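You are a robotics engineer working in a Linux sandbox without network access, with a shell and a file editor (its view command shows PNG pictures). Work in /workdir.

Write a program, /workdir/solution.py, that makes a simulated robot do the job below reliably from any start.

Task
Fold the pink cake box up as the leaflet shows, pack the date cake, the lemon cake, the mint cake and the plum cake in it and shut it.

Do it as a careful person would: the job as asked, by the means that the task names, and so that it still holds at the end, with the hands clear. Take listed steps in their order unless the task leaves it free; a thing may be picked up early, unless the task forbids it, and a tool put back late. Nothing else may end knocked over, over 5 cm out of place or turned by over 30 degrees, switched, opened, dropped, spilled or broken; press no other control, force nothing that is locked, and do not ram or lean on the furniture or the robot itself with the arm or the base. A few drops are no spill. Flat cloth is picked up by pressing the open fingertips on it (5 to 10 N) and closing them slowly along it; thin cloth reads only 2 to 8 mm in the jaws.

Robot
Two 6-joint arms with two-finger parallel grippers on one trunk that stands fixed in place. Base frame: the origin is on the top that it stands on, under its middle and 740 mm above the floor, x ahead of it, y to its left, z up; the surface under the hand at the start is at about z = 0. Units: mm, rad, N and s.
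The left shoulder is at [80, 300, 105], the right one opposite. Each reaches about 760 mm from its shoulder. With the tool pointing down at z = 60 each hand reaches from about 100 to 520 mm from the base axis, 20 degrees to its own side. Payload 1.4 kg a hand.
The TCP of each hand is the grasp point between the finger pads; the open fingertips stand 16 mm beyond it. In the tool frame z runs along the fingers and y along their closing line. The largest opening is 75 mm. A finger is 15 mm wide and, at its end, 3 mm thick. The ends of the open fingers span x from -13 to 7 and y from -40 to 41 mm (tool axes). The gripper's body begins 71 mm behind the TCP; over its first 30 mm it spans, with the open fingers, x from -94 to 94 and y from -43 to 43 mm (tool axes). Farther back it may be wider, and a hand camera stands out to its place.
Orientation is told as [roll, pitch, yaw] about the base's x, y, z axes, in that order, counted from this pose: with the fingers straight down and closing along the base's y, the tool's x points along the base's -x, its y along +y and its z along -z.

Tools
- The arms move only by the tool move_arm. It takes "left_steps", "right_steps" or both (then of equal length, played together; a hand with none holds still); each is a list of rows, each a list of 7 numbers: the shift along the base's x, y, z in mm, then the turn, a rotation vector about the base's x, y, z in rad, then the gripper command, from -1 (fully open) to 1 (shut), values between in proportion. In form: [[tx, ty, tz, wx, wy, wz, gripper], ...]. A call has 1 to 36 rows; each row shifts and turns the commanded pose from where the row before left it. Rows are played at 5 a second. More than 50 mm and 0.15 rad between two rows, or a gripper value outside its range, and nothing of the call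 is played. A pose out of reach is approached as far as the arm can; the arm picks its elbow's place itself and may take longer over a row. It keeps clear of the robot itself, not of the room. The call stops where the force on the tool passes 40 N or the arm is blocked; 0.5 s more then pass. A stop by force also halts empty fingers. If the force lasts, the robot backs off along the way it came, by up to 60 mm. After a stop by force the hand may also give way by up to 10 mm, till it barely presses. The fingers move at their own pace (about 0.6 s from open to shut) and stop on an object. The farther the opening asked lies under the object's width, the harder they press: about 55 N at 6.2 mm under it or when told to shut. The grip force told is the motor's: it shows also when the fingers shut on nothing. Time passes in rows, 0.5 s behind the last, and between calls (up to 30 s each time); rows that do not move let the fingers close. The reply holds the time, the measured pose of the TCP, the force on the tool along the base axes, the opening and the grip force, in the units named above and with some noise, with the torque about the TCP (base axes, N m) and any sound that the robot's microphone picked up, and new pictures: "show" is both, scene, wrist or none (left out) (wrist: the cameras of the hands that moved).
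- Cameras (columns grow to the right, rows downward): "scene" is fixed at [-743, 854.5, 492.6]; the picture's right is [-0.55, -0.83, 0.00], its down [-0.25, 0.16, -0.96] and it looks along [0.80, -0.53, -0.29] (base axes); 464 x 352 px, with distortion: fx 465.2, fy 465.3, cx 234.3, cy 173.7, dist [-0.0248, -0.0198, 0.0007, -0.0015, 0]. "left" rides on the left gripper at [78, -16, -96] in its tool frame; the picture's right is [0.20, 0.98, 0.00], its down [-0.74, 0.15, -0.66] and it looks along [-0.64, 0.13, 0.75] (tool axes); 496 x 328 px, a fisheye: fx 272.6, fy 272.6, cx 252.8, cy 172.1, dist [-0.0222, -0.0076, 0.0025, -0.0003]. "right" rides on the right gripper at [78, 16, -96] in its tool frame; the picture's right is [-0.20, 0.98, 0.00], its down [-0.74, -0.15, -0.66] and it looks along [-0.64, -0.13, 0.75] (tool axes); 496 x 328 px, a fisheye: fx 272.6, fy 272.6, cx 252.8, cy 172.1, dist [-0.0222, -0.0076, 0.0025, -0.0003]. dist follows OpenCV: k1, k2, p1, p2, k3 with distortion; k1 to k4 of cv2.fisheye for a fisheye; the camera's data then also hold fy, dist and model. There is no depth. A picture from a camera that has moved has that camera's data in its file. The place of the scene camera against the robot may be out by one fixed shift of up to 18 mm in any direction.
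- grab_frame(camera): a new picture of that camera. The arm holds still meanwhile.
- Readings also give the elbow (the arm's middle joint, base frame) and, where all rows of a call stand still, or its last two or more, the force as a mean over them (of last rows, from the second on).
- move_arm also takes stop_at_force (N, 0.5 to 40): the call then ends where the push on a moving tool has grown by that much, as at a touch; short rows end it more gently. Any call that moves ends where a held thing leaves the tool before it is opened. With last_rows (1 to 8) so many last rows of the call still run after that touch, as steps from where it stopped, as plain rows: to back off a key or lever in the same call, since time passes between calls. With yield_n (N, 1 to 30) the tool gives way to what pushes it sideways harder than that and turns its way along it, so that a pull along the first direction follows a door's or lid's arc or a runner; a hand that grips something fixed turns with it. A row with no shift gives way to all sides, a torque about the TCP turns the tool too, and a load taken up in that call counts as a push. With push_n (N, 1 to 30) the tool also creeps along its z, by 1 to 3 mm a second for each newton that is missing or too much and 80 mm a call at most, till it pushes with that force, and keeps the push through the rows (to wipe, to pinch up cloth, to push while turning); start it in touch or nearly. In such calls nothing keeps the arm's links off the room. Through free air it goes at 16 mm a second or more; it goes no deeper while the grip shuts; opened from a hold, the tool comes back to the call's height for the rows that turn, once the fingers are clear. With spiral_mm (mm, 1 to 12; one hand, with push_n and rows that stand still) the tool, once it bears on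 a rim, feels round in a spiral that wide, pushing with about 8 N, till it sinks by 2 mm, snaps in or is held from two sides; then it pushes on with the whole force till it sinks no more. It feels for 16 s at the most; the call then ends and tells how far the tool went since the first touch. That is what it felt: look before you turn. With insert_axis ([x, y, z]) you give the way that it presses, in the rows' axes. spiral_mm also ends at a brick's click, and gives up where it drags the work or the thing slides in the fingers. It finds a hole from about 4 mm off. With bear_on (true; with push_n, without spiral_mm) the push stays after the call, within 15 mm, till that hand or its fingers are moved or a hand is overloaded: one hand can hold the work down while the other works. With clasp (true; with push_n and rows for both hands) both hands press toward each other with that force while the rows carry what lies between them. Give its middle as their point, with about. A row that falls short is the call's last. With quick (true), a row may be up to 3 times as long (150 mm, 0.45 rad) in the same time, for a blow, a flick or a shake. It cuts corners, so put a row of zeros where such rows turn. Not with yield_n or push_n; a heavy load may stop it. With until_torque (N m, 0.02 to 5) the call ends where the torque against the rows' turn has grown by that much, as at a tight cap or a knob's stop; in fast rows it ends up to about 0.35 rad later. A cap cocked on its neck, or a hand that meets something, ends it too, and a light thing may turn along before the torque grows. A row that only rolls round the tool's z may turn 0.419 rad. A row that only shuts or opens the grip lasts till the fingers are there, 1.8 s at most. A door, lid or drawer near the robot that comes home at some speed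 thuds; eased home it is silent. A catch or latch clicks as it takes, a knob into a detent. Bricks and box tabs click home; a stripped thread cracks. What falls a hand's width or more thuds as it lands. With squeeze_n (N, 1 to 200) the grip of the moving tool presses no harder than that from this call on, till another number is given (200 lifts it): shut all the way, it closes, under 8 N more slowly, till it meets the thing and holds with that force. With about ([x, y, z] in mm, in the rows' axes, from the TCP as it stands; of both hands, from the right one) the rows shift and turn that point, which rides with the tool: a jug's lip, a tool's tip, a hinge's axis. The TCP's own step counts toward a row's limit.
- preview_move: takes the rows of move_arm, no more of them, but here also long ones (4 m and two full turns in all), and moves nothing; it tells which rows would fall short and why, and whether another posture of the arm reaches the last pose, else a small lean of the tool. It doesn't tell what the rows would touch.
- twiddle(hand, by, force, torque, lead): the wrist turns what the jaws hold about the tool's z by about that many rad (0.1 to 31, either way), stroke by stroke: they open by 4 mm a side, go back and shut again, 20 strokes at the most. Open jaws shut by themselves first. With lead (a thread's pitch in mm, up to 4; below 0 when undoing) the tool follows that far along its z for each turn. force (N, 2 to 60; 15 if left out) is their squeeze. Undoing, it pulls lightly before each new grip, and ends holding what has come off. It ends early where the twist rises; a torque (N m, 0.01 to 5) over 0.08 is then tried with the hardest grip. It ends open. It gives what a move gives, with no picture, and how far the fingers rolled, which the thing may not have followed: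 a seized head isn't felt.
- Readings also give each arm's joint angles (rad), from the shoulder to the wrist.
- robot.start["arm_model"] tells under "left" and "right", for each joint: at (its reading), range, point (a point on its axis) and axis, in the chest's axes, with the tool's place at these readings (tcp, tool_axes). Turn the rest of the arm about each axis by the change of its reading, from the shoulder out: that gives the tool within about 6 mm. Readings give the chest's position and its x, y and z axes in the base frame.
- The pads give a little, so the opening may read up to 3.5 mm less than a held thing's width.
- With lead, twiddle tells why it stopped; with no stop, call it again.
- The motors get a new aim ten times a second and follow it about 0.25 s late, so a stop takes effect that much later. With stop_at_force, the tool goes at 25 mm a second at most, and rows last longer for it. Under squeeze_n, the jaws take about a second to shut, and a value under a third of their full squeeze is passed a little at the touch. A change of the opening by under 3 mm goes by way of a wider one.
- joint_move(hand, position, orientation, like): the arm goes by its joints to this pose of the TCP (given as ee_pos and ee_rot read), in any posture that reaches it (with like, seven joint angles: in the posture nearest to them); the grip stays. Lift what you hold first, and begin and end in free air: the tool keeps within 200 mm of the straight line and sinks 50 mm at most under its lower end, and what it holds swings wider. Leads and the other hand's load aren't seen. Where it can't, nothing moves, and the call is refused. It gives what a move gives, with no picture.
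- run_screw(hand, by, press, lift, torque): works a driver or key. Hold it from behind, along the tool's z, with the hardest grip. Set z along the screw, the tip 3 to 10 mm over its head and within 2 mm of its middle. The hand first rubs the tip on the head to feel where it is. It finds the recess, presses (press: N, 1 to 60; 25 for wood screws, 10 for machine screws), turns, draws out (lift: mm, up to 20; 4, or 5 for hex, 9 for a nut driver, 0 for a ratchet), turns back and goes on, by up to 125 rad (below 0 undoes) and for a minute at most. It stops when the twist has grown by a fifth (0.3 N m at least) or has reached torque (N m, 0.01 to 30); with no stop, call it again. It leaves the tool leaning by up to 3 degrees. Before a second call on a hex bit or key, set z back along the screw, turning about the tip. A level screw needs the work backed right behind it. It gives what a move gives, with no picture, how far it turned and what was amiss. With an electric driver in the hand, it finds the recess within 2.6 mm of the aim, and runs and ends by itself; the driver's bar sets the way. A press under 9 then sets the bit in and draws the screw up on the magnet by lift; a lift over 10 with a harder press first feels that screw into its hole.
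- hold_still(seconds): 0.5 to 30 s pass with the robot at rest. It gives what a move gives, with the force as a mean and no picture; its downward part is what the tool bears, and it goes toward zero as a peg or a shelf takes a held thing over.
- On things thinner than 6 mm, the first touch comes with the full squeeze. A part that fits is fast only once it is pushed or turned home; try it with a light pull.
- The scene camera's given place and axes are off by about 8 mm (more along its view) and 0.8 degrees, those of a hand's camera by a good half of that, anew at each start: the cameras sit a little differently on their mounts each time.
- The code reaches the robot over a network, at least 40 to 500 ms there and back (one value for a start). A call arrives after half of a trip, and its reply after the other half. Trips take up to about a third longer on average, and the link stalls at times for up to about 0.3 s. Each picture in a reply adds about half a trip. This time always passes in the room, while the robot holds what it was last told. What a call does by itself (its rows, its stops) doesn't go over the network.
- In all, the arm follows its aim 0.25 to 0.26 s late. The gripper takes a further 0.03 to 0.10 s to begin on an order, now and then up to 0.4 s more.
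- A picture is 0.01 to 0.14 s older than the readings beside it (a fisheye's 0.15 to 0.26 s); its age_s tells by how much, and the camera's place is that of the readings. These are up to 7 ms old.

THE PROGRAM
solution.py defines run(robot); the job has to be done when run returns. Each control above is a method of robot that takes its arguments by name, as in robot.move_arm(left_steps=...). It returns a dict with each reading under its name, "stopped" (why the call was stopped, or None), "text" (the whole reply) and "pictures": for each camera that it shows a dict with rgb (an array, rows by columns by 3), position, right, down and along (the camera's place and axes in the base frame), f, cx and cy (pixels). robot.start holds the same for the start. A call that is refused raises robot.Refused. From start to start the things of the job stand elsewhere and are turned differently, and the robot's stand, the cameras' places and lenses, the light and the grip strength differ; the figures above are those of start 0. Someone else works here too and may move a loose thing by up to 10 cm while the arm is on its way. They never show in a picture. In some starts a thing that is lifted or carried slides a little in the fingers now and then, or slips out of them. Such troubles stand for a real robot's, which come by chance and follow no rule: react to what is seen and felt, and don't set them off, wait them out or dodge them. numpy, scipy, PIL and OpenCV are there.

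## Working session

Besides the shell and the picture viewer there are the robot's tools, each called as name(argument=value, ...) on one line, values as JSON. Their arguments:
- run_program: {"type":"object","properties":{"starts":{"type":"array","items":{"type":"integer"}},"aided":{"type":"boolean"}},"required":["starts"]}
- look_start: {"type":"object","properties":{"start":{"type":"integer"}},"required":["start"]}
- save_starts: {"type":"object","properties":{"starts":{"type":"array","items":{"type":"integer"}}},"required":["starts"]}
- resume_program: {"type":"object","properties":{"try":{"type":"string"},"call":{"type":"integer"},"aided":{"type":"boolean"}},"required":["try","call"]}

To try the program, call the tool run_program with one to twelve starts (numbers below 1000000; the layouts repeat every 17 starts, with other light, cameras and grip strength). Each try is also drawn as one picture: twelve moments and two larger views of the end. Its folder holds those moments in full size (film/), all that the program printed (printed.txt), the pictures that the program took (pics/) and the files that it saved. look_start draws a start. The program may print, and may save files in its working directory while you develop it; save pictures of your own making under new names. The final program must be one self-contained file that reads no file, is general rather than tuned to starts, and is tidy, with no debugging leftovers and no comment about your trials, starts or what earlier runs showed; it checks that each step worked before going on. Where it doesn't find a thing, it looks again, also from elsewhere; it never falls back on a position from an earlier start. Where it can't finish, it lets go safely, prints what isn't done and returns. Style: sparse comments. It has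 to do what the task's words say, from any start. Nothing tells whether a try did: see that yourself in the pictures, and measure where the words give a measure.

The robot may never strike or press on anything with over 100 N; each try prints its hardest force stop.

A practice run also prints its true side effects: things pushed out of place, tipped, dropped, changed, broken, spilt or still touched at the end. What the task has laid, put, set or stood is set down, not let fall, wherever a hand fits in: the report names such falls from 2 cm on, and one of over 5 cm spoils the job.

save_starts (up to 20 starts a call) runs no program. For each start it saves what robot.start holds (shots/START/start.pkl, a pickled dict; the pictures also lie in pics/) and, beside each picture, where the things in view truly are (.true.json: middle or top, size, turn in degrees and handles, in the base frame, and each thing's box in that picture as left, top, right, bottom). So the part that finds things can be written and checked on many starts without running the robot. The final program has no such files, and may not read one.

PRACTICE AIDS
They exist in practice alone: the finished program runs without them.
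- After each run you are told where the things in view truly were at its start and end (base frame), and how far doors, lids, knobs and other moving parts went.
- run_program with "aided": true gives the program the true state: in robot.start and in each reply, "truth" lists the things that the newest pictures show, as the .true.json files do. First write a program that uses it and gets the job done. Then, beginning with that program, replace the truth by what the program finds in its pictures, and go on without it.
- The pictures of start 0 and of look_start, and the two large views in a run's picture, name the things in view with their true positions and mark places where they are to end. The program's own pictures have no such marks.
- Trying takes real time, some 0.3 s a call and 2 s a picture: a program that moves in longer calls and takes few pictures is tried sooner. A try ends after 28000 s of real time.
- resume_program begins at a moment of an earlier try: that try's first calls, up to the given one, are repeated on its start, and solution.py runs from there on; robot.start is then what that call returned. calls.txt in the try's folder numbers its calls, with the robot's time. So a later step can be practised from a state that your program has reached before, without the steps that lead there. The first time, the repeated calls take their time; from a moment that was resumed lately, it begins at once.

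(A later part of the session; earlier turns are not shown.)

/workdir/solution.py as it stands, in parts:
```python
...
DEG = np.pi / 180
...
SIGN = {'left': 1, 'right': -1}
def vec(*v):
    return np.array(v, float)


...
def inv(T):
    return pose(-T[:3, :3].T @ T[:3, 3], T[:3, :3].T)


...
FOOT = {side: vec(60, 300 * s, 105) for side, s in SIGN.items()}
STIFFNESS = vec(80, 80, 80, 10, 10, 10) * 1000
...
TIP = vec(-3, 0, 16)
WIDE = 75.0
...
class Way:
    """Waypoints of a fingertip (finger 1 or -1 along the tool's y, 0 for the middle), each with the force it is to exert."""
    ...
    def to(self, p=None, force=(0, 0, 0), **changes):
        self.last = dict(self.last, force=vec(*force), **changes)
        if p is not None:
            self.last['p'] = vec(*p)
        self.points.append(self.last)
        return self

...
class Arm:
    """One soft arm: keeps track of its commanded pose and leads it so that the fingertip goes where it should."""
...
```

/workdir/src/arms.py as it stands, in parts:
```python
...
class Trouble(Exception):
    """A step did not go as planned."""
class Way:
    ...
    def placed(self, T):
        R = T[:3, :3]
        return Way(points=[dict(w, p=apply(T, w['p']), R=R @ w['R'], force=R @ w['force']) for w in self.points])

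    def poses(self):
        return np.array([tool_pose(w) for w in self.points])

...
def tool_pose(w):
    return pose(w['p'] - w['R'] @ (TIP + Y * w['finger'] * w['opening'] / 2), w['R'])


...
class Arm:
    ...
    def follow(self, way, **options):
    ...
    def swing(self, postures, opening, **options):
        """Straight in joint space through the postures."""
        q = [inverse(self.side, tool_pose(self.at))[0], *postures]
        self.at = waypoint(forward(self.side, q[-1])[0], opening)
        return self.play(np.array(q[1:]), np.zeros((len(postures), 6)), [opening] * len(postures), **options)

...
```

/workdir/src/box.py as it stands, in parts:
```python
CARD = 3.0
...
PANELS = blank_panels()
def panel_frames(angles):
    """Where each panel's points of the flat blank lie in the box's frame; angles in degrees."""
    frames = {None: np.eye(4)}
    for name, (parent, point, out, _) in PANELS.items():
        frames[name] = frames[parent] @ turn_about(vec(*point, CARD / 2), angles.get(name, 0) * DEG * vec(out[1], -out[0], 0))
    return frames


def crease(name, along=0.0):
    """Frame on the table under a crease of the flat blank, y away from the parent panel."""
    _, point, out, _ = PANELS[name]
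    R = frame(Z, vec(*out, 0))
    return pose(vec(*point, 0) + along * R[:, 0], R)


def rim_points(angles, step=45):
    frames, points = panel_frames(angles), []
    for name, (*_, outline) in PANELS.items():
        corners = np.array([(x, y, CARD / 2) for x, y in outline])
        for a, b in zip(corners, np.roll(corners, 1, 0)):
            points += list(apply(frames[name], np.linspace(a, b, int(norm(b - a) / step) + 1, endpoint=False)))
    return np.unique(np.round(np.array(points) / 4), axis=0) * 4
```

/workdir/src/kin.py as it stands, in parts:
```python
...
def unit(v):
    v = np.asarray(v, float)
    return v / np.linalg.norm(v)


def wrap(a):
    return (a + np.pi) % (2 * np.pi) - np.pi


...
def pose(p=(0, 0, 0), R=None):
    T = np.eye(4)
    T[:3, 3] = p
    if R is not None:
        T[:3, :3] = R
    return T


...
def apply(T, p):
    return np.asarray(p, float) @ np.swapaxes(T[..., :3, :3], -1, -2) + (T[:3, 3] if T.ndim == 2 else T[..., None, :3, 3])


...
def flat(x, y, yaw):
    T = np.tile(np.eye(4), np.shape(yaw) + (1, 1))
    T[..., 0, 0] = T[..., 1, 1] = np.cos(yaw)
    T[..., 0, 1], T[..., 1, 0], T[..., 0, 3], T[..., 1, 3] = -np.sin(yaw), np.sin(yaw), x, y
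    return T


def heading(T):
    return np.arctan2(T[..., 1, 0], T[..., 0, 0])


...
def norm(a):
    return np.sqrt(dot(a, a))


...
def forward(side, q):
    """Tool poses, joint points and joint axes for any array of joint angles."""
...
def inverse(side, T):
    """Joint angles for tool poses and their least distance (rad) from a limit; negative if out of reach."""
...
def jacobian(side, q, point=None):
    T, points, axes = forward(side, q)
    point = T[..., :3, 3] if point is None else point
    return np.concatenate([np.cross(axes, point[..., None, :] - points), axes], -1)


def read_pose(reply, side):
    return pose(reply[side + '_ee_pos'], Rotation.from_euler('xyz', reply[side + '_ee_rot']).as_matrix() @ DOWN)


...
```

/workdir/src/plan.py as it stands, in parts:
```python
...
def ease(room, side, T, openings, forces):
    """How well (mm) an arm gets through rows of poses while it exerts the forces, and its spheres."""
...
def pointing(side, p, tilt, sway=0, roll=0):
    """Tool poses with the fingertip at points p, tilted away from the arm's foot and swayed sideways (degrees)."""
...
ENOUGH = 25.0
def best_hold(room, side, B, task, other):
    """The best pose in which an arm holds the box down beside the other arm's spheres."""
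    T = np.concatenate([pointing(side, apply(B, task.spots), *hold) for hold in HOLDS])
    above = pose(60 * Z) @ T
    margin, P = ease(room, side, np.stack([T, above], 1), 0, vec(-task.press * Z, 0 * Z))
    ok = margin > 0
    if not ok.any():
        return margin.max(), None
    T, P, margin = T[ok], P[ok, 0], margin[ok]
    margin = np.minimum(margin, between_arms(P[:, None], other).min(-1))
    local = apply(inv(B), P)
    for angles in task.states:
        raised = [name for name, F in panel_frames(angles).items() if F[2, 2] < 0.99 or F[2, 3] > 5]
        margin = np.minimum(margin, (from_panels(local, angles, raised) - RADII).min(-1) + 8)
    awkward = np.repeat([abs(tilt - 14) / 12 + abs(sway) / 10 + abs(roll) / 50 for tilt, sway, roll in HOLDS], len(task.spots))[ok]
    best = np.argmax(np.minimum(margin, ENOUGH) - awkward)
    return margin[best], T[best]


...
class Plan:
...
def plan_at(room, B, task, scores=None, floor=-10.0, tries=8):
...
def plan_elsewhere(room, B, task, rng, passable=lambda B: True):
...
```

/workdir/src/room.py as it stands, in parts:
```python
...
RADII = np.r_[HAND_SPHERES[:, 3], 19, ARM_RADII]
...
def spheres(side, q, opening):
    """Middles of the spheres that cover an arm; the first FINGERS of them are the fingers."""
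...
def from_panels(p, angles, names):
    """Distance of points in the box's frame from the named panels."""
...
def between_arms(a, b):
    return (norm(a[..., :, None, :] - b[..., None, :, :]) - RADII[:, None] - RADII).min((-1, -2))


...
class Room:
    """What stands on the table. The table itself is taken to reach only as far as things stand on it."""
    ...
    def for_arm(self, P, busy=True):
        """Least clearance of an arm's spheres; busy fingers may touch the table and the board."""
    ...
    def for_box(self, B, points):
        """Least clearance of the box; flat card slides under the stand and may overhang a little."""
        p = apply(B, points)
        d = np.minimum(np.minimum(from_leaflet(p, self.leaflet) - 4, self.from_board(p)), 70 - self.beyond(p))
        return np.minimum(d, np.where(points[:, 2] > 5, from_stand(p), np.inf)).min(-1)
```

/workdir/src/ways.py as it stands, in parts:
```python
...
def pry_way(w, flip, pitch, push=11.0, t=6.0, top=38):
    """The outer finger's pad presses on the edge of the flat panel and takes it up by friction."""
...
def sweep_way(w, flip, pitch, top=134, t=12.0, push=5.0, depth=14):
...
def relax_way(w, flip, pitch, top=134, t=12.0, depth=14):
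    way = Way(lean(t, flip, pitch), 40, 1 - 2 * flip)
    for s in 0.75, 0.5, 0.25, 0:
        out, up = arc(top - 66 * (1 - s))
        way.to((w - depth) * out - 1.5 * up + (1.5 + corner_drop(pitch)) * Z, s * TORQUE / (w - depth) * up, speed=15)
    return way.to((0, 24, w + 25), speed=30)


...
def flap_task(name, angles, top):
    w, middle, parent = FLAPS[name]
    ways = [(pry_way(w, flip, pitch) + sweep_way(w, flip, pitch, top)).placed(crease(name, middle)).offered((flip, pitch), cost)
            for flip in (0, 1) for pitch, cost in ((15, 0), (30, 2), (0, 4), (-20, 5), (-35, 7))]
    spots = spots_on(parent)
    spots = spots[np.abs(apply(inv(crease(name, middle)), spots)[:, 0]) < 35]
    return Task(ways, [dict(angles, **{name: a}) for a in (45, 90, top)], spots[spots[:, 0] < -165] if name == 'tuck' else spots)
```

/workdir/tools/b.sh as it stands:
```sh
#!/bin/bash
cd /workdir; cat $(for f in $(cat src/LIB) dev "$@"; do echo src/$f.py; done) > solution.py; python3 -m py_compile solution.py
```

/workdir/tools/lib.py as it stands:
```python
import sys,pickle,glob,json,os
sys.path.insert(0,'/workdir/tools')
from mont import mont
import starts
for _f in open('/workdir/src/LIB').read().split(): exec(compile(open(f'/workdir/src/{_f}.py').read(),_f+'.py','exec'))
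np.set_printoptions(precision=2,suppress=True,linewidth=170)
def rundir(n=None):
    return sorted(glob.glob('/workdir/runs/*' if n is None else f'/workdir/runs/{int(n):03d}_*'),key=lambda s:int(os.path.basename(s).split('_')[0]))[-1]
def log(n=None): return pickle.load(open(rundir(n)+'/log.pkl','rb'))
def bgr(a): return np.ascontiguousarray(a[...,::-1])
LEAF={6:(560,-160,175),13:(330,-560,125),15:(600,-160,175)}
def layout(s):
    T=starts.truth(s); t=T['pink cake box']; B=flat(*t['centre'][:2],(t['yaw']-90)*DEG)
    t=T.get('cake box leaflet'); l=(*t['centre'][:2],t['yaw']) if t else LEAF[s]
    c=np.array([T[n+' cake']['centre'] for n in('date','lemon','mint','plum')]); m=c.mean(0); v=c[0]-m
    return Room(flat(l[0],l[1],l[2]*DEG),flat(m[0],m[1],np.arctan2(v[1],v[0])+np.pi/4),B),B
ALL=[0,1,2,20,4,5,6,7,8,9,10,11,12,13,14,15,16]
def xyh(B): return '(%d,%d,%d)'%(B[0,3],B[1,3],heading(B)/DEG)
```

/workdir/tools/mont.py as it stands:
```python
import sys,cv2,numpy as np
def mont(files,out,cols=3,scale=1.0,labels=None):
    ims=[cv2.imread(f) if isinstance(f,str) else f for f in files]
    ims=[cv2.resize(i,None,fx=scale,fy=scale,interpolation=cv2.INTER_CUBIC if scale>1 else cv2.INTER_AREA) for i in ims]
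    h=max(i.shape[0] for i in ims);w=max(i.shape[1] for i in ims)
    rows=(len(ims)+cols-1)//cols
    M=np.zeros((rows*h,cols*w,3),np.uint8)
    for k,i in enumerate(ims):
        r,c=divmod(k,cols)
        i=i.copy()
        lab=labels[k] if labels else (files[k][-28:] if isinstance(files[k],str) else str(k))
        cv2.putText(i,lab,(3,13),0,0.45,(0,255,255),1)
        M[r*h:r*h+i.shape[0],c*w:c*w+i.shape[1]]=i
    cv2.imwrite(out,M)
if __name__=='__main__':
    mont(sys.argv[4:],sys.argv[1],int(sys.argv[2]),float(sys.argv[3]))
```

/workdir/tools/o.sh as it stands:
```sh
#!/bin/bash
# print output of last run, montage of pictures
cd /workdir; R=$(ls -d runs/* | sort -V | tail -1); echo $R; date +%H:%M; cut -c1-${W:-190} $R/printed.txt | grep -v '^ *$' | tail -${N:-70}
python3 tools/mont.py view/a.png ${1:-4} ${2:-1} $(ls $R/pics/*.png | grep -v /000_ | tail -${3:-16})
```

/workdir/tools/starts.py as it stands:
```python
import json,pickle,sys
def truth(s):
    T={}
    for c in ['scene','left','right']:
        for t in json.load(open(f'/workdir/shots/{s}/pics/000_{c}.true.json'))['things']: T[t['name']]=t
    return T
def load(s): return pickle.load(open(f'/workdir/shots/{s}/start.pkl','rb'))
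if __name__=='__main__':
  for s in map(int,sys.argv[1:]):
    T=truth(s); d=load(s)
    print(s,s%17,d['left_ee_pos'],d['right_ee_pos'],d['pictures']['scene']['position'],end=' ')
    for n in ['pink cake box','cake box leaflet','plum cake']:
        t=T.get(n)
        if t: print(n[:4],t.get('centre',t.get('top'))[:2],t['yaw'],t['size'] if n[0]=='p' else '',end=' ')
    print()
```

```bash
cd /workdir && cat >> src/plan.py <<'EOF'


def slide_path(B0, B1, spot):
    a, b, turn = apply(B0, spot), apply(B1, spot), wrap(heading(B1) - heading(B0))
    s = np.linspace(0, 1, int(norm(b - a) / 25 + abs(turn) / 0.12) + 2)
    return flat(*(a + s[:, None] * (b - a)).T[:2], heading(B0) + s * turn) @ pose(-spot * (1, 1, 0))


DRAG = 11.0


def plan_slide(room, B0, B1, angles, spots):
    """An arm and its way to drag the box by two fingertips pressed on a flat panel."""
    points, best = rim_points(angles), Plan()
    raised = raised_panels(angles)
    for spot in spots:
        path = slide_path(B0, B1, spot)
        clear = room.for_box(path, points)
        if clear.min() < min(clear[0], 4) - 2:
            continue
        for side in SIGN:
            middle = path[len(path) // 2]
            holds = [(tilt, 0, 0) for tilt in (14, 27, 0, -12)] + [(0, 0, 80), (0, 0, -80)]
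            local = inv(middle) @ np.array([pointing(side, apply(middle, spot), *hold) for hold in holds])
            T = np.concatenate([path @ local[:, None], pose(60 * Z) @ path[[0, -1]] @ local[:, None]], 1)
            margin, P = ease(room, side, T, WIDE, -DRAG * Z)
            margin = np.minimum(margin, (from_panels(apply(inv(B0), P[:, 0]), angles, raised) - RADII).min(-1) + 4)
            k = np.argmax(np.minimum(margin, ENOUGH) - np.arange(len(holds)) / 2)
            score = min(margin[k], ENOUGH) + norm(apply(B1, spot) - apply(B0, spot)) / 20
            if margin[k] > 3 and score > best.score:
                tips = np.array([apply(pose, TIP) for pose in T[k, :-2]])
                pull = 0.45 * DRAG * unit(tips[-1] - tips[0])
                way = Way(T[k, 0, :3, :3], WIDE).to(tips[0] + 60 * Z).to(tips[0] + 6 * Z).to(tips[0], -DRAG * Z, speed=8)
                for tip, R in zip(tips[1:], T[k, 1:, :3, :3]):
                    way.to(tip, pull - DRAG * Z, R=R, speed=12)
                best = Plan(score, B1, side, way.to(force=pull - DRAG * Z).to(force=-DRAG * Z).to().to(tips[-1] + 60 * Z, speed=30))
    return best


def find_route(clearance, start, goal, rng):
    """Postures that lead from start to goal in straight joint moves, as clear of things as can be."""
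    def judge(routes):
        s = np.linspace(0, 1, 11)[:, None]
        q = routes[:, :-1, None] + s * (routes[:, 1:, None] - routes[:, :-1, None])
        q = q.reshape(len(routes), -1, 6)
        away = [norm((q - end) * JOINT_SWEEP) for end in (start, goal)]
        need = np.minimum(np.minimum(ends[0] + 0.12 * away[0], ends[1] + 0.12 * away[1]) - 3, ENOUGH)
        return np.maximum(need - clearance(q), 0).max(-1), norm(np.diff(routes, axis=1) * JOINT_SWEEP).sum(-1)

    ends = clearance(np.array([start, goal]))
    best = np.linspace(start, goal, 5)
    lack = judge(best[None])[0][0]
    if lack <= 0:
        return [goal], 0
    for spread in 0.25, 0.6, 0.9, 0.4, 0.25, 0.15, 0.08, 0.05:
        noise = rng.normal(size=(70, 5, 6)) * rng.uniform(0, 1, (70, 5, 1)) + rng.normal(size=(70, 1, 6))
        noise[0] = noise[:, 0] = noise[:, -1] = 0
        routes = best + noise * spread * rng.uniform(0.2, 1, (70, 1, 1)) * (0.5, 0.8, 0.8, 0.8, 0.4, 0.5)
        routes[:, 1:-1] = np.clip(routes[:, 1:-1], ROUTE_LO, ROUTE_HI)
        lacks, lengths = judge(routes)
        k = np.argmin(60 * lacks + lengths)
        best, lack = routes[k], lacks[k]
    return list(best[1:]), lack


JOINT_SWEEP = vec(350, 350, 350, 220, 160, 70)
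ROUTE_LO, ROUTE_HI = vec(-2.4, -0.9, 0.55, -0.6, 0.6, -2.0), vec(2.4, 1.6, 2.9, 1.5, 2.55, 2.0)
EOF
python3 - <<'EOF'
s=open('/workdir/src/plan.py').read()
s=s.replace('''        raised = [name for name, F in panel_frames(angles).items() if F[2, 2] < 0.99 or F[2, 3] > 5]
        margin = np.minimum(margin, (from_panels(local, angles, raised) - RADII).min(-1) + 8)''','''        margin = np.minimum(margin, (from_panels(local, angles, raised_panels(angles)) - RADII).min(-1) + 8)''')
open('/workdir/src/plan.py','w').write(s)
open('/workdir/src/box.py','a').write('''

def raised_panels(angles):
    return [name for name, F in panel_frames(angles).items() if F[2, 2] < 0.99 or F[2, 3] > 5]
''')
EOF
cat > src/hands.py <<'EOF'


class Hands:
    """Both arms at the table: getting about, holding the box down and sliding it to where a task can be done."""

    def __init__(self, robot):
        self.robot, self.rng = robot, np.random.default_rng(0)
        self.arms = {side: Arm(robot, side) for side in SIGN}
        self.room = self.B = None
        self.angles = dict.fromkeys(PANELS, 0.0)
        self.holding = None
        self.packed = []

    def clearance(self, side, q, opening, avoid=None):
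        P, other = spheres(side, q, opening), self.arms[OTHER[side]]
        avoid = spheres(other.side, other.q, other.opening)[None] if avoid is None else avoid
        box = (from_panels(apply(inv(self.B), P), self.angles, raised_panels(self.angles)) - RADII).min(-1)
        tucked = norm((P[..., :-10, :] - FOOT[side])[..., :2]).min(-1) - 20
        return np.min([self.room.for_arm(P, busy=False), box + 5, tucked, *(between_arms(P, a) for a in avoid)], 0)

    def travel(self, arm, q, opening):
        route, lack = find_route(lambda q: self.clearance(arm.side, q, max(opening, arm.opening)), arm.q, q, self.rng)
        if lack > 14:
            raise Trouble(f'the {arm.side} arm finds no free route')
        arm.swing(route, opening)

    def approach(self, arm, way):
        w = way.points[0]
        self.travel(arm, inverse(arm.side, tool_pose(w))[0], 0 if w['shut'] else w['opening'])

    def clear_for(self, side, way):
        """Takes the other arm out of the way."""
        arm, keys = self.arms[OTHER[side]], way.keys()
        q = np.vstack([inverse(side, keys.poses())[0], self.arms[side].q])
        avoid = spheres(side, np.vstack([q, (q[0] + q[-1]) / 2]), WIDE)
        if min(between_arms(spheres(arm.side, arm.q, arm.opening), a) for a in avoid) > 40:
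            return
        spots = [FOOT[arm.side] + (r * np.cos(az), r * np.sin(az), z) for az in np.arange(-2.2, 2.3, 0.2) for r in (170, 240, 330) for z in (-15, 30)]
        q, reach = inverse(arm.side, np.concatenate([pointing(arm.side, np.array(spots), 10, 0, roll) for roll in (0, 80, -80)]))
        q = q[reach > 0.05]
        worth = 20 * np.minimum(self.clearance(arm.side, q, arm.opening, avoid), 45) - norm((q - arm.q) * JOINT_SWEEP)
        self.travel(arm, q[worth.argmax()], arm.at['opening'])

    def let_go(self):
        if self.holding:
            arm, self.holding = self.holding, None
            arm.follow(Way(points=[arm.at]).to().to(arm.at['p'] * (1, 1, 0) + 63 * Z, speed=30))

    def hold(self, arm, T, press):
        tip = apply(T, TIP)
        way = Way(T[:3, :3]).to(tip + 60 * Z).to(tip + 8 * Z).to(tip, -3 * Z, speed=8).to(force=-press * Z)
        self.clear_for(arm.side, way)
        self.approach(arm, way)
        self.holding = arm
        arm.follow(way)

    def drag_spots(self):
        spots = [(-216, 0), (-216, 35), (-216, -35), (-255, 0), (-170, 0)] if self.angles['lid'] + self.angles['back'] < 6 else []
        if not self.packed:
            spots += [(0, 0), (-35, 0), (35, 0), (0, 30), (0, -30)]
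        return [vec(x, y, CARD) for x, y in spots]

    def arrange(self, task):
        """A plan for the task; the box is first slid to another place if it cannot be done where it lies."""
        self.let_go()
        for attempt in range(5):
            plan = plan_at(self.room, self.B, task)
            if plan.score >= 9 - 3 * attempt:
                return plan
            def slide(B):
                return plan_slide(self.room, self.B, B, self.angles, self.drag_spots())
            better = plan_elsewhere(self.room, self.B, task, self.rng, lambda B: slide(B).way)
            if better.score > plan.score + 3:
                move = slide(better.B)
                self.note('slide', move)
                arm = self.arms[move.side]
                self.clear_for(arm.side, move.way)
                self.approach(arm, move.way)
                arm.follow(move.way)
                self.B = move.B
                self.see(arm)
            elif plan.way:
                return plan
        raise Trouble('no place was found where both hands reach the box')

    def begin(self, task):
        plan = self.arrange(task)
        self.note('plan', plan)
        way = plan.way.placed(self.B)
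        if plan.hold is None:
            self.clear_for(plan.side, way)
        else:
            self.hold(self.arms[OTHER[plan.side]], plan.hold, task.press)
        self.approach(self.arms[plan.side], way)
        self.see(self.arms[plan.side])
        return self.arms[plan.side], plan.way.style
EOF
cat > src/job.py <<'EOF'


class Job(Hands):
    def raise_flap(self, name, top=134):
        w, middle, _ = FLAPS[name]
        arm, style = self.begin(flap_task(name, self.angles, top))
        for push in 11, 11, 12, 13:
            if self.angles[name] > 6:
                break
            H = self.B @ crease(name, middle)
            way = pry_way(w, *style, push)
            arm.follow(way.to(way.last['p'] + 4 * Y).to((0, w + 12, 35), speed=30)[1:].placed(H))
            self.see(arm)
        H = self.B @ crease(name, middle)
        arm.follow(sweep_way(w, *style, top).placed(H))
        self.robot.hold_still(seconds=8)
        self.see(arm)
        arm.follow(relax_way(w, *style, top).placed(H))
        self.see(arm)
EOF
cat > src/dev.py <<'EOF'

import pickle, glob, os, traceback
np.set_printoptions(precision=1, suppress=True, linewidth=170)
NAMES = {'right side': 'side+', 'left side': 'side-', 'right front ear': 'fear+', 'left front ear': 'fear-', 'right back ear': 'bear+', 'left back ear': 'bear-', 'front wall': 'front', 'wall top': 'top', 'inner wall': 'inner', 'back wall': 'back', 'lid': 'lid', 'right lid wing': 'wing+', 'left lid wing': 'wing-', 'tuck flap': 'tuck'}

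def xyh(B): return '(%.0f,%.0f,%.0f)' % (B[0, 3], B[1, 3], heading(B) / DEG)

class Spy:
    """wraps the robot: logs calls, keeps the truth"""
    def __init__(s, robot):
        s.robot = robot; s.start = robot.start; s.Refused = robot.Refused
        s.quiet = False; s.n = 0; s.log = []; s.known = {}; s.things = {}; s.B = None; s.marks = {}
        s.see(s.start)
    def __getattr__(s, name):
        def call(**kw):
            r = getattr(s.robot, name)(**kw); s.n += 1
            s.log.append(dict(r, n=s.n, call=name))
            extra = [l for l in r['text'].split('\n') if not l.startswith(('right_', 'left_', 'chest', 'time', 'left joints', 'right joints', 'stops so far')) and 'picture' not in l.lower() and not l.startswith(('truth', 'truly'))]
            if extra and name != 'grab_frame': print('   #%d' % s.n, *[e[:200] for e in extra][:3])
            if r.get('pictures'): s.see(r)
            return r
        return call
    def see(s, r):
        o = []
        for t in r.get('truth', []):
            s.things[t['name']] = t
            if t['name'] == 'pink cake box':
                B = flat(*t['centre'][:2], (t['yaw'] - 90) * DEG)
                if s.B is None or xyh(B) != xyh(s.B) or t.get('tilt'): o.insert(0, f"box {xyh(B)}" + (f" tilt {t['tilt']}" if t.get('tilt') else ''))
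                s.B = B
            elif 'now' in t:
                k = NAMES.get(t['name'][14:], t['name'])
                if abs(t['now'] - s.known.get(k, 0)) > 0.9: o.append(f"{k}:{t['now']:.0f}")
                s.known[k] = t['now']
        if o and not s.quiet: print('   #%d truth' % s.n, ', '.join(o))

class Dev(Job):
    def __init__(s, robot):
        s.spy = Spy(robot)
        Job.__init__(s, s.spy)
        s.L, s.R = s.arms['left'], s.arms['right']
    known = property(lambda s: s.spy.known)
    def survey(s):
        T = s.spy.things; t = T['cake box leaflet']
        c = np.array([T[n + ' cake']['centre'] for n in ('date', 'lemon', 'mint', 'plum')]); m = c.mean(0); v = c[0] - m
        s.B = s.spy.B
        s.room = Room(flat(*t['centre'][:2], t['yaw'] * DEG), flat(m[0], m[1], np.arctan2(v[1], v[0]) + np.pi / 4), s.B)
    def see(s, *cams):
        for c in cams: s.spy.grab_frame(camera=getattr(c, 'side', c))
        s.B = s.spy.B; s.angles.update(s.known)
    def note(s, tag, plan):
        print(tag, xyh(plan.B), plan.side, plan.way.style, round(plan.score), '' if plan.hold is None else 'hold %s %s' % (apply(inv(plan.B) @ plan.hold, TIP), plan.hold[:3, 2]))
    def mark(s, tag):
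        print('MARK', tag, s.spy.n, {k: round(v) for k, v in s.known.items() if abs(v) > 1.5})
        own = {k: v for k, v in s.__dict__.items() if k not in ('robot', 'spy', 'arms', 'L', 'R', 'holding')}
        s.spy.marks[tag] = pickle.dumps(dict(n=s.spy.n, known=dict(s.known), things=dict(s.spy.things), B=s.spy.B, holding=s.holding and s.holding.side, own=dict(own, room=s.room.__dict__),
                                arms={h: {k: v for k, v in a.__dict__.items() if k != 'robot'} for h, a in s.arms.items()}))
    def resume(s, run, tag):
        m = pickle.loads(pickle.load(open(glob.glob(f'/workdir/runs/{run:03d}_*')[0] + '/marks.pkl', 'rb'))[tag])
        s.spy.n, s.spy.known, s.spy.things, s.spy.B = m['n'], m['known'], m['things'], m['B']
        for h, a in s.arms.items(): a.__dict__.update(m['arms'][h])
        s.__dict__.update(m['own']); s.room = Room.__new__(Room); s.room.__dict__.update(m['own']['room']); s.holding = m['holding'] and s.arms[m['holding']]
    def rep(s, arm, H, tag=''):
        w = arm.at; p = apply(inv(H), arm.tip(w['finger']))
        print('   #%d' % s.spy.n, tag, 'tip', p, 'err', p - apply(inv(H), w['p']), 'F', (H[:3, :3].T @ arm.force).round(), 'o', arm.opening, 'g', arm.reply[arm.side + '_grip_force'])
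    def stepwise(s, arm, way, H, cuts=None, cams=None):
        cuts = range(1, len(way.points)) if cuts is None else cuts
        for i, j in zip([0, *cuts], [*cuts, None]):
            arm.follow(way[i:j].placed(H)); s.rep(arm, H); s.see(*(cams or [arm]))

def run(robot):
    d = Dev(robot)
    try: main(d)
    except Exception: print(traceback.format_exc()[-1200:])
    finally:
        pickle.dump(d.spy.log, open('log.pkl', 'wb')); pickle.dump(d.spy.marks, open('marks.pkl', 'wb')); print(' ' * 3000)
EOF
echo "kin cam box arms room plan ways hands job" > src/LIB
cat > src/t1.py <<'EOF'

def main(d):
    d.survey()
    for name in 'side+', 'side-':
        d.raise_flap(name)
    d.mark('sides')
    for name in 'wing+', 'wing-', 'tuck':
        d.raise_flap(name, 160); d.mark(name)
EOF
tools/b.sh t1
```

```text
(no output)
```

run_program(starts=[1], aided=true)

```text
start 1: the program ran to its end; ended at 121 s after 46 calls; force stops 1, the hardest at 51 N; side effects: cake box leaflet is still touched; picture: runs/034_start1/film.png
truly, at the start (base frame, mm): pink cake box middle [316.0, 192.0, 2.0], turned 103.0 degrees; date cake middle [674.0, 112.0, 20.0], turned 104.0 degrees; pink cake box inside top [314.0, 192.0, 3.0], turned 103.0 degrees; lemon cake middle [659.0, 201.0, 20.0], turned 100.0 degrees; mint cake middle [570.0, 185.0, 20.0], turned 104.0 degrees; plum cake middle [585.0, 97.0, 20.0], turned 92.0 degrees; pink cake box right front ear middle [402.0, 320.0, 2.0], turned to -0.0 degrees (shut 90.0, open 0.0); pink cake box front wall middle [424.0, 217.0, 2.0], turned to -0.0 degrees (shut 90.0, open 0.0); pink cake box wall top middle [451.0, 223.0, 2.0], turned to -0.0 degrees (shut 90.0, open 0.0); pink cake box inner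 wall middle [477.0, 230.0, 2.0], turned to 0.0 degrees (shut 90.0, open 0.0); pink cake box right side middle [292.0, 295.0, 2.0], turned to 0.0 degrees (shut 90.0, open 0.0); pink cake box left front ear middle [449.0, 115.0, 2.0], turned to -0.0 degrees (shut 90.0, open 0.0); pink cake box right back ear middle [185.0, 270.0, 2.0], turned to 0.0 degrees (shut 90.0, open 0.0); pink cake box left side middle [340.0, 89.0, 2.0], turned to 0.0 degrees (shut 90.0, open 0.0); cake box leaflet middle [601.0, -169.0, 133.0], turned 166.0 degrees; pink cake box back wall middle [208.0, 167.0, 2.0], turned to -0.0 degrees (shut 90.0, open 0.0)
truly, at the end (base frame, mm): pink cake box middle [320.0, 135.0, 2.0], turned 101.0 degrees; date cake middle [674.0, 112.0, 20.0], turned 104.0 degrees; pink cake box inside top [318.0, 135.0, 3.0], turned 101.0 degrees; lemon cake middle [659.0, 201.0, 20.0], turned 100.0 degrees; mint cake middle [570.0, 185.0, 20.0], turned 104.0 degrees; plum cake middle [585.0, 97.0, 20.0], turned 92.0 degrees; pink cake box left side middle [341.0, 32.0, 2.0], turned to 1.0 degrees (shut 90.0, open 0.0); pink cake box back wall middle [211.0, 114.0, 2.0], turned to -0.1 degrees (shut 90.0, open 0.0); pink cake box front wall middle [429.0, 157.0, 2.0], turned to 0.0 degrees (shut 90.0, open 0.0); pink cake box right side middle [300.0, 239.0, 2.0], turned to 0.8 degrees (shut 90.0, open 0.0); pink cake box wall top middle [456.0, 162.0, 2.0], turned to 0.8 degrees (shut 90.0, open 0.0); pink cake box left back ear middle [232.0, 11.0, 2.0], turned to 0.1 degrees (shut 90.0, open 0.0); pink cake box left front ear middle [451.0, 54.0, 2.0], turned to -0.0 degrees (shut 90.0, open 0.0); pink cake box right back ear middle [191.0, 218.0, 2.0],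 turned to 0.3 degrees (shut 90.0, open 0.0); pink cake box right front ear middle [410.0, 261.0, 2.0], turned to 0.4 degrees (shut 90.0, open 0.0); cake box leaflet middle [434.0, 9.0, 192.0], turned -128.0 degrees
truly, parts that move: pink cake box right front ear turns from 90 (shut) to 0 (open) degrees: -0 at the start, -0.1 to 0.6 on the way, 0.4 at the end; pink cake box front wall turns from 90 (shut) to 0 (open) degrees: -0 at the start, -0 to 3.7 on the way, 0 at the end; pink cake box wall top turns from 90 (shut) to 0 (open) degrees: -0 at the start, -0 to 1.6 on the way, 0.8 at the end; pink cake box inner wall turns from 90 (shut) to 0 (open) degrees: 0 at the start, 0 to 1.2 on the way, 0.9 at the end; pink cake box right side turns from 90 (shut) to 0 (open) degrees: 0 at the start, 0 to 7.5 on the way, 0.8 at the end; pink cake box left front ear turns from 90 (shut) to 0 (open) degrees: -0 at the start, -0.1 to -0 on the way, -0 at the end; pink cake box right back ear turns from 90 (shut) to 0 (open) degrees: 0 at the start, 0 to 0.3 on the way, 0.3 at the end; pink cake box left side turns from 90 (shut) to 0 (open) degrees: 0 at the start, 0 to 4.4 on the way, 1 at the end
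```

```bash
cd /workdir && N=200 W=150 tools/o.sh 3 1 18
```

```text
runs/034_start1
23:07
   #0 truth box (316,192,13)
plan (316,192,13) left (0, 15) 25 hold [-14.1 -65.5   3. ] [ 0.2  0.4 -0.9]
   #6 truth box (321,188,11), side+:1
   #8 truth box (324,185,9)
   #10 truth box (327,181,7)
   #12 truth box (331,176,5)
   #15 truth box (338,167,0) tilt 4, side+:6, side-:4, back:1, wing-:2
   #17 truth box (339,167,0), side-:0, side+:1, back:0, front:4, top:2
slide (316,156,-2) left None 26 
   #22 truth box (324,162,0), front:0, inner:1
plan (324,162,0) right (1, 0) 19 hold [-14.1  65.5   3. ] [ 0.4 -0.1 -0.9]
   #28 truth box (325,164,1), back:1, front:1
   #30 truth box (326,165,1)
   #32 truth box (328,168,2)
   #34 truth box (330,173,3)
   #37 truth box (331,173,3)
MARK sides 39 {'side+': 2}
slide (325,116,10) left None 29 
   #44 truth box (320,135,11)
plan (320,135,11) left (0, 30) 7 hold [-203.   -61.5    3. ] [ 0.1  0.4 -0.9]
   #46 the left forearm leant on something, up to 16 N stopped in row 12 (right hand): the force on the tool passed its limit at 51 N (the readings ar
^^^^^^^^^^^^^^^^^^^^^
  File "solution.py", line 881, in begin
    self.hold(self.arms[OTHER[plan.side]], plan.hold, task.press)
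    ~~~~~~~~~^^^^^^^^^^^^^^^^^^^^^^^^^^^^^^^^^^^^^^^^^^^^^^^^^^^^
  File "solution.py", line 841, in hold
    self.approach(arm, way)
    ~~~~~~~~~~~~~^^^^^^^^^^
  File "solution.py", line 817, in approach
    self.travel(arm, inverse(arm.side, tool_pose(w))[0], 0 if w['shut'] else w['opening'])
    ~~~~~~~~~~~^^^^^^^^^^^^^^^^^^^^^^^^^^^^^^^^^^^^^^^^^^^^^^^^^^^^^^^^^^^^^^^^^^^^^^^^^^^
  File "solution.py", line 813, in travel
    arm.swing(route, opening)
    ~~~~~~~~~^^^^^^^^^^^^^^^^
  File "solution.py", line 398, in swing
    return self.play(np.array(q[1:]), np.zeros((len(postures), 6)), [opening] * len(postures), **options)
           ~~~~~~~~~^^^^^^^^^^^^^^^^^^^^^^^^^^^^^^^^^^^^^^^^^^^^^^^^^^^^^^^^^^^^^^^^^^^^^^^^^^^^^^^^^^^^^
  File "solution.py", line 425, in play
    raise Trouble(f'the {self.side} arm was stopped: {self.reply["stopped"]}')
<run_path>.Trouble: the right arm was stopped: stopped in row 12 (right hand): the force on the tool passed its limit at 51 N (the readings are from a
```

View /workdir/runs/034_start1/film.png

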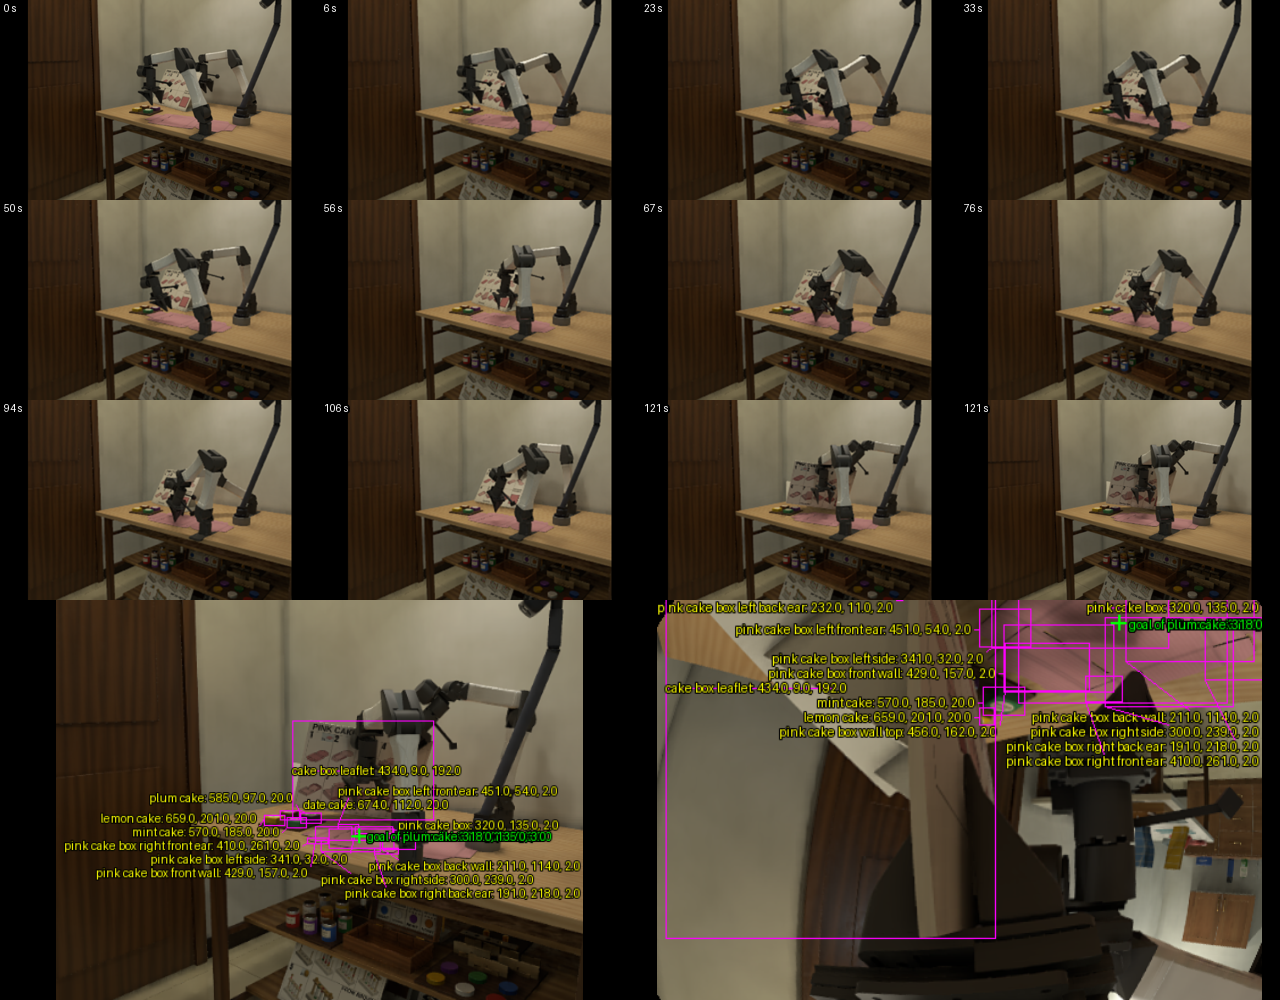

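```bash
cd /workdir && cat > /tmp/a.py <<'EOF'
exec(open('/workdir/tools/lib.py').read())
Lg=log(34)
for r in Lg[:8]+Lg[-6:]:
    print(r['n'],r['call'],r['right_ee_pos'],r['right_ft_force'],r['left_ee_pos'],r['left_ft_force'])
print(Lg[-1]['text'][-700:])
room,B=layout(1)
class Rb: start=starts.load(1)
h=Hands(Rb); h.room=room; h.B=B
a=h.arms['right']; g=inverse('right',read_pose(Lg[0],'right'))[0]
print(a.q,g,h.clearance('right',np.linspace(a.q,g,15),75))
route,lack=find_route(lambda q:h.clearance('right',q,75),a.q,g,np.random.default_rng(0)); print(np.array(route),lack)
EOF
python3 /tmp/a.py
```

```text
1 move_arm [309.9, 117.3, 77.1] [0.8, 1.2, 1.4] [396.6, 295.1, 121.2] [0.1, -0.3, 0.1]
2 move_arm [307.9, 112.3, 21.8] [-1.3, -1.1, 22.2] [396.6, 295.0, 121.2] [0.0, -1.2, 0.6]
3 move_arm [307.4, 111.5, 21.2] [-1.5, -2.0, 22.7] [293.1, 293.8, 90.2] [2.1, 0.8, 0.6]Traceback (most recent call last):
  File "/tmp/a.py", line 4, in <module>
    print(r['n'],r['call'],r['right_ee_pos'],r['right_ft_force'],r['left_ee_pos'],r['left_ft_force'])
                           ~^^^^^^^^^^^^^^^^
KeyError: 'right_ee_pos'
```

```bash
cd /workdir && cat > /tmp/a.py <<'EOF'
exec(open('/workdir/tools/lib.py').read())
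for r in log(22)[:4]+log(34):
    if 'right_ee_pos' in r: print(r['n'],r['call'][:4],r['right_ee_pos'],r['right_ee_rot'],np.round(r['right_ft_force']),r['right_opening'],'|',r['left_ee_pos'],np.round(r['left_ft_force']))
EOF
python3 /tmp/a.py; python3 tools/mont.py view/a.png 3 1 $(ls runs/034_start1/pics/*.png | grep -v 000_ | head -6)
```

```text
1 move [128.9, -151.0, 130.6] [0.0, -0.003, 1.143] [1. 0. 0.] 40.0 | [396.6, 295.0, 121.2] [-0. -0. -0.]
2 move [315.8, 125.0, 85.9] [-0.009, -0.525, 1.03] [-2. -4. -1.] 40.0 | [396.6, 295.2, 121.2] [-0. -1.  0.]
3 move [307.3, 122.6, 20.0] [0.014, -0.503, 1.033] [-1. -3. 23.] 39.9 | [396.6, 295.0, 121.2] [ 0. -0.  1.]
4 move [306.2, 123.1, 19.7] [0.016, -0.503, 1.035] [-0. -2. 23.] 39.9 | [285.2, 314.6, 89.1] [ 1. -1.  0.]
1 move [309.9, 117.3, 77.1] [0.0, -0.469, 1.026] [1. 1. 1.] 0.0 | [396.6, 295.1, 121.2] [ 0. -0.  0.]
2 move [307.9, 112.3, 21.8] [0.007, -0.46, 1.03] [-1. -1. 22.] 0.0 | [396.6, 295.0, 121.2] [ 0. -1.  1.]
3 move [307.4, 111.5, 21.2] [0.007, -0.459, 1.03] [-2. -2. 23.] 0.0 | [293.1, 293.8, 90.2] [2. 1. 1.]
5 move [309.1, 108.4, 22.0] [0.003, -0.45, 1.024] [-2. -3. 22.] 0.0 | [292.5, 297.8, 55.7] [ 2. -1.  0.]
7 move [309.7, 106.4, 21.8] [-0.005, -0.443, 1.027] [-2. -3. 23.] 0.0 | [302.2, 294.5, 53.3] [ 2.  0. -0.]
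9 move [310.0, 103.6, 21.7] [-0.012, -0.435, 1.026] [-1. -3. 23.] 0.0 | [309.1, 291.8, 54.7] [ 0. -0. -0.]
11 move [310.0, 100.0, 21.4] [-0.021, -0.423, 1.028] [-1. -4. 23.] 0.0 | [316.6, 287.5, 55.1] [ 1. -0. -1.]
13 move [309.7, 95.1, 21.3] [-0.03, -0.407, 1.028] [-2. -3. 25.] 0.0 | [336.5, 269.8, 38.2] [-1. 17.  1.]
14 hold [309.6, 93.9, 21.2] [-0.031, -0.402, 1.028] [-2. -3. 25.] 0.0 | [337.3, 268.3, 36.9] [ 1. 16.  3.]
16 move [309.6, 93.9, 21.2] [-0.031, -0.402, 1.028] [-2. -3. 25.] 0.0 | [324.4, 271.0, 92.5] [-1. -1. -1.]
18 move [319.4, 111.5, 72.9] [-0.023, -0.466, 1.023] [1. 2. 0.] 0.0 | [324.5, 270.7, 92.6] [-0.  0. -0.]
19 move [285.4, -68.0, 149.1] [0.0, -0.17, 0.796] [1. 2. 1.] 0.0 | [324.7, 270.7, 92.8] [-0. -0.  0.]
20 move [285.4, -68.2, 149.0] [0.0, -0.17, 0.796] [2. 1. 0.] 0.0 | [332.0, 139.9, 77.9] [ 2. -1.  1.]
21 move [285.3, -68.4, 149.0] [0.0, -0.169, 0.794] [ 1.  2. -0.] 0.0 | [307.7, 128.9, 77.5] [ 1.  0. -1.]
23 move [285.3, -68.5, 148.9] [0.0, -0.169, 0.794] [0. 2. 1.] 0.0 | [300.6, 230.4, 77.3] [ 2. -1.  0.]
24 move [285.5, -68.6, 148.9] [0.0, -0.167, 0.794] [ 1.  1. -0.] 0.0 | [291.6, 233.7, 14.9] [-1.  1. 23.]
25 move [319.5, 58.0, 91.4] [0.105, 0.0, 0.002] [-3. -4. -1.] 75.0 | [291.6, 233.5, 15.0] [-3. -1. 24.]
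27 move [321.0, 55.9, 53.0] [0.103, -0.002, 0.004] [2. 3. 0.] 75.0 | [292.8, 234.5, 15.3] [-3.  1. 24.]
29 move [324.0, 57.8, 54.2] [0.105, 0.002, 0.017] [2. 1. 1.] 75.0 | [293.4, 235.3, 15.7] [-4.  1. 23.]
31 move [324.5, 57.9, 52.6] [0.098, 0.002, 0.019] [2. 2. 0.] 75.0 | [293.9, 236.9, 15.6] [-3.  1. 23.]
33 move [328.9, 60.8, 52.4] [0.103, 0.002, 0.03] [3. 4. 1.] 75.0 | [294.9, 239.9, 15.6] [-3.  1. 23.]
35 move [328.0, 148.0, 42.0] [0.26, -0.016, 0.061] [-3. -4. -1.] 39.8 | [295.0, 240.0, 15.6] [-2.  2. 23.]
36 hold [327.8, 148.8, 42.3] [0.262, -0.018, 0.063] [-2. -4. -1.] 39.8 | [295.1, 239.9, 15.6] [-3.  0. 22.]
38 move [330.5, 84.2, 91.8] [0.213, 0.009, 0.052] [-0. -1. -1.] 39.8 | [295.2, 239.9, 15.6] [-2.  1. 23.]
40 move [330.7, 84.2, 92.2] [0.215, 0.007, 0.052] [-0. -0. -1.] 39.8 | [300.6, 232.0, 75.8] [-1.  1. -2.]
41 move [443.0, -268.4, 214.7] [0.15, -0.548, -0.044] [ 3.  7. 23.] 40.3 | [300.9, 231.4, 76.6] [ 0.  1. -1.]
42 move [442.8, -268.6, 214.3] [0.148, -0.548, -0.04] [ 3.  7. 23.] 40.3 | [116.4, 162.3, 78.7] [ 0.  0. -1.]
43 move [442.5, -269.1, 214.0] [0.147, -0.546, -0.036] [ 2.  6. 24.] 40.3 | [109.5, 75.4, 79.8] [ 1.  0. -1.]
45 move [442.2, -269.3, 213.9] [0.145, -0.546, -0.035] [ 2.  6. 24.] 40.1 | [329.7, 116.2, 105.5] [ 1.  0. -0.]
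46 move [305.5, -84.1, 254.3] [-0.34, -0.691, 1.133] [-3. -1.  5.] 2.8 | [320.0, 126.2, 108.6] [-0. -0. -0.]
```

View /workdir/view/a.png

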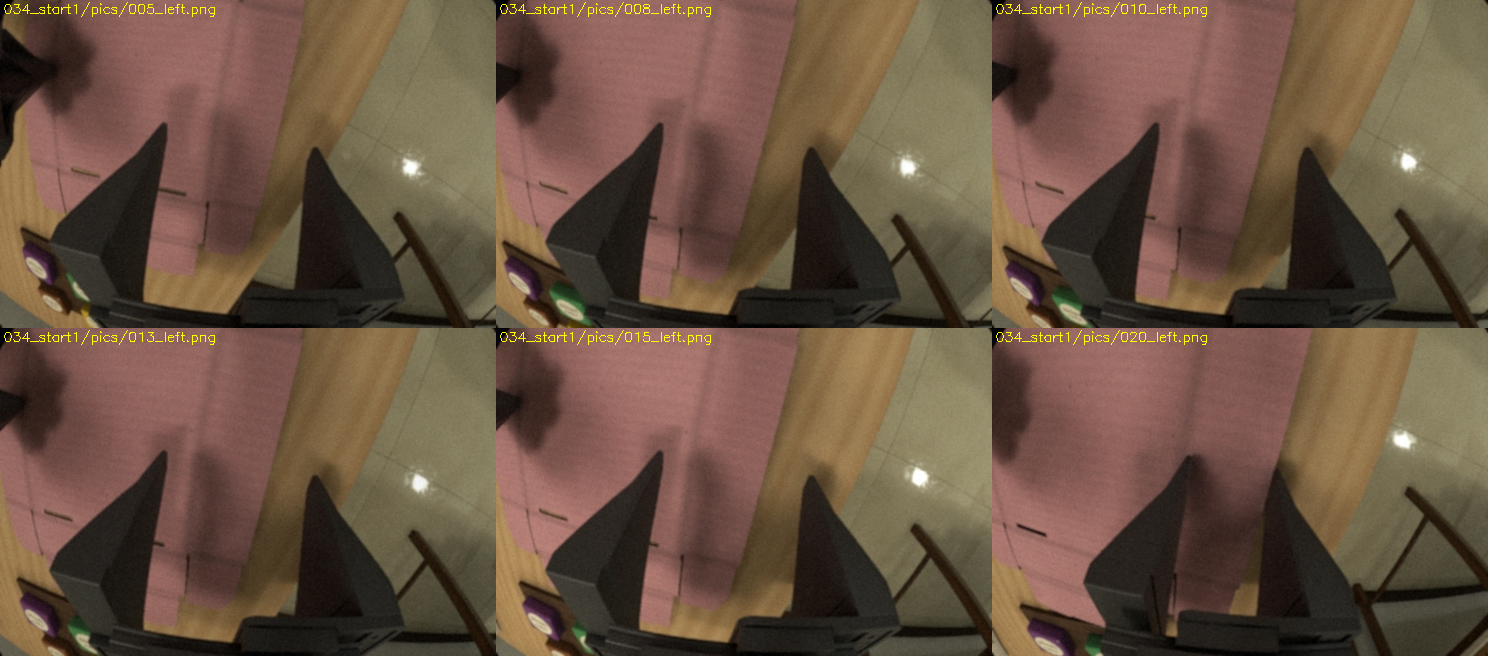

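```bash
cd /workdir && cat > /tmp/a.py <<'EOF'
exec(open('/workdir/tools/lib.py').read())
Lg={r['n']:r for r in log(34)}
room,B=layout(1)
class Rb: start=Lg[40]
h=Hands(Rb); h.room=room; h.B=flat(331,173,3*DEG)
a=h.arms['right']; g=inverse('right',read_pose(Lg[41],'right'))[0]
print(a.q,g, Lg[41]['time']-Lg[40]['time'])
print(Lg[41]['text'][-900:])
wr=np.r_[-vec(*Lg[41]['right_ft_force']),-1000*vec(*Lg[41]['right_moment'])]
qc=g+jacobian('right',g)@wr/STIFFNESS; print(qc,forward('right',qc)[0])
print(h.clearance('right',g[None],40))
for k in range(3):
    route,lack=find_route(lambda q:h.clearance('right',q,40),a.q,qc,np.random.default_rng(k)); print(forward('right',np.array(route))[0][:,:3,3].round(),lack)
print([t for t in Lg[44]['truth'] if 'leaf' in t['name']])
EOF
python3 /tmp/a.py; sed -n 41,42p runs/034_start1/calls.txt | cut -c1-900; ls runs/034_start1/film
```

```text
[0.84 0.83 0.81 1.36 1.41 0.8 ] [0.03 0.13 1.38 1.07 1.46 0.06] 7.1000000000000085
time: 106.4
left_ee_pos: [300.9, 231.4, 76.6]
left_ee_rot: [0.019, -0.476, -0.294]
left_ft_force: [0.4, 0.6, -0.8]
left_moment: [0.03, -0.01, 0.01]
left_opening: 0.0
left_grip_force: 45.7
left_joint angles: [0.29, -0.344, 0.0, 2.328, 0.682, 1.588, -0.003]
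left_elbow: [-6.0, 319.8, 354.1]
right_ee_pos: [443.0, -268.4, 214.7]
right_ee_rot: [0.15, -0.548, -0.044]
right_ft_force: [2.7, 6.6, 23.4]
right_moment: [0.02, 0.66, -0.09]
right_opening: 40.3
right_grip_force: 3.5
right_joint angles: [0.026, 0.129, 0.0, 1.386, 1.072, 1.457, 0.059]
right_elbow: [113.9, -298.8, 366.9]
right joints allow a turn about the tool's z of: [2.094, -2.094]
chest position: [-0.1, 0.1, 104.8]
chest axes: [[1.0, 0.0, 0.0003], [0.0, 1.0, -0.0002], [-0.0003, 0.0002, 1.0]]
[-0.    0.22  1.48  1.28  1.6   0.  ] [[  -0.99    0.01    0.16  384.07]
 [   0.      1.     -0.03 -306.2 ]
 [  -0.16   -0.03   -0.99  145.98]
 [   0.      0.      0.      1.  ]]
[71.89]
[[ 473.  -12.  263.]
 [ 457. -109.  333.]
 [ 453. -224.  283.]
 [ 384. -306.  146.]] 0.0
[[ 438.   -3.  247.]
 [ 483. -132.  339.]
 [ 459. -195.  285.]
 [ 384. -306.  146.]] 0.0
[[ 319.  -13.  300.]
 [ 345. -119.  343.]
 [ 348. -235.  212.]
 [ 384. -306.  146.]] 0.0
[{'name': 'cake box leaflet', 'centre': [592.0, -230.0, 138.0], 'size': [420.0, 193.0, 265.0], 'yaw': 178.0, 'tilt': 3, 'foot_top_z': [0.0, 275.0]}]
41 106.4 s move_arm
42 109.1 s move_arm
00_0s.png
01_6s.png
02_23s.png
03_33s.png
04_50s.png
05_56s.png
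06_67s.png
07_76s.png
08_94s.png
09_106s.png
10_121s.png
11_121s.png
```

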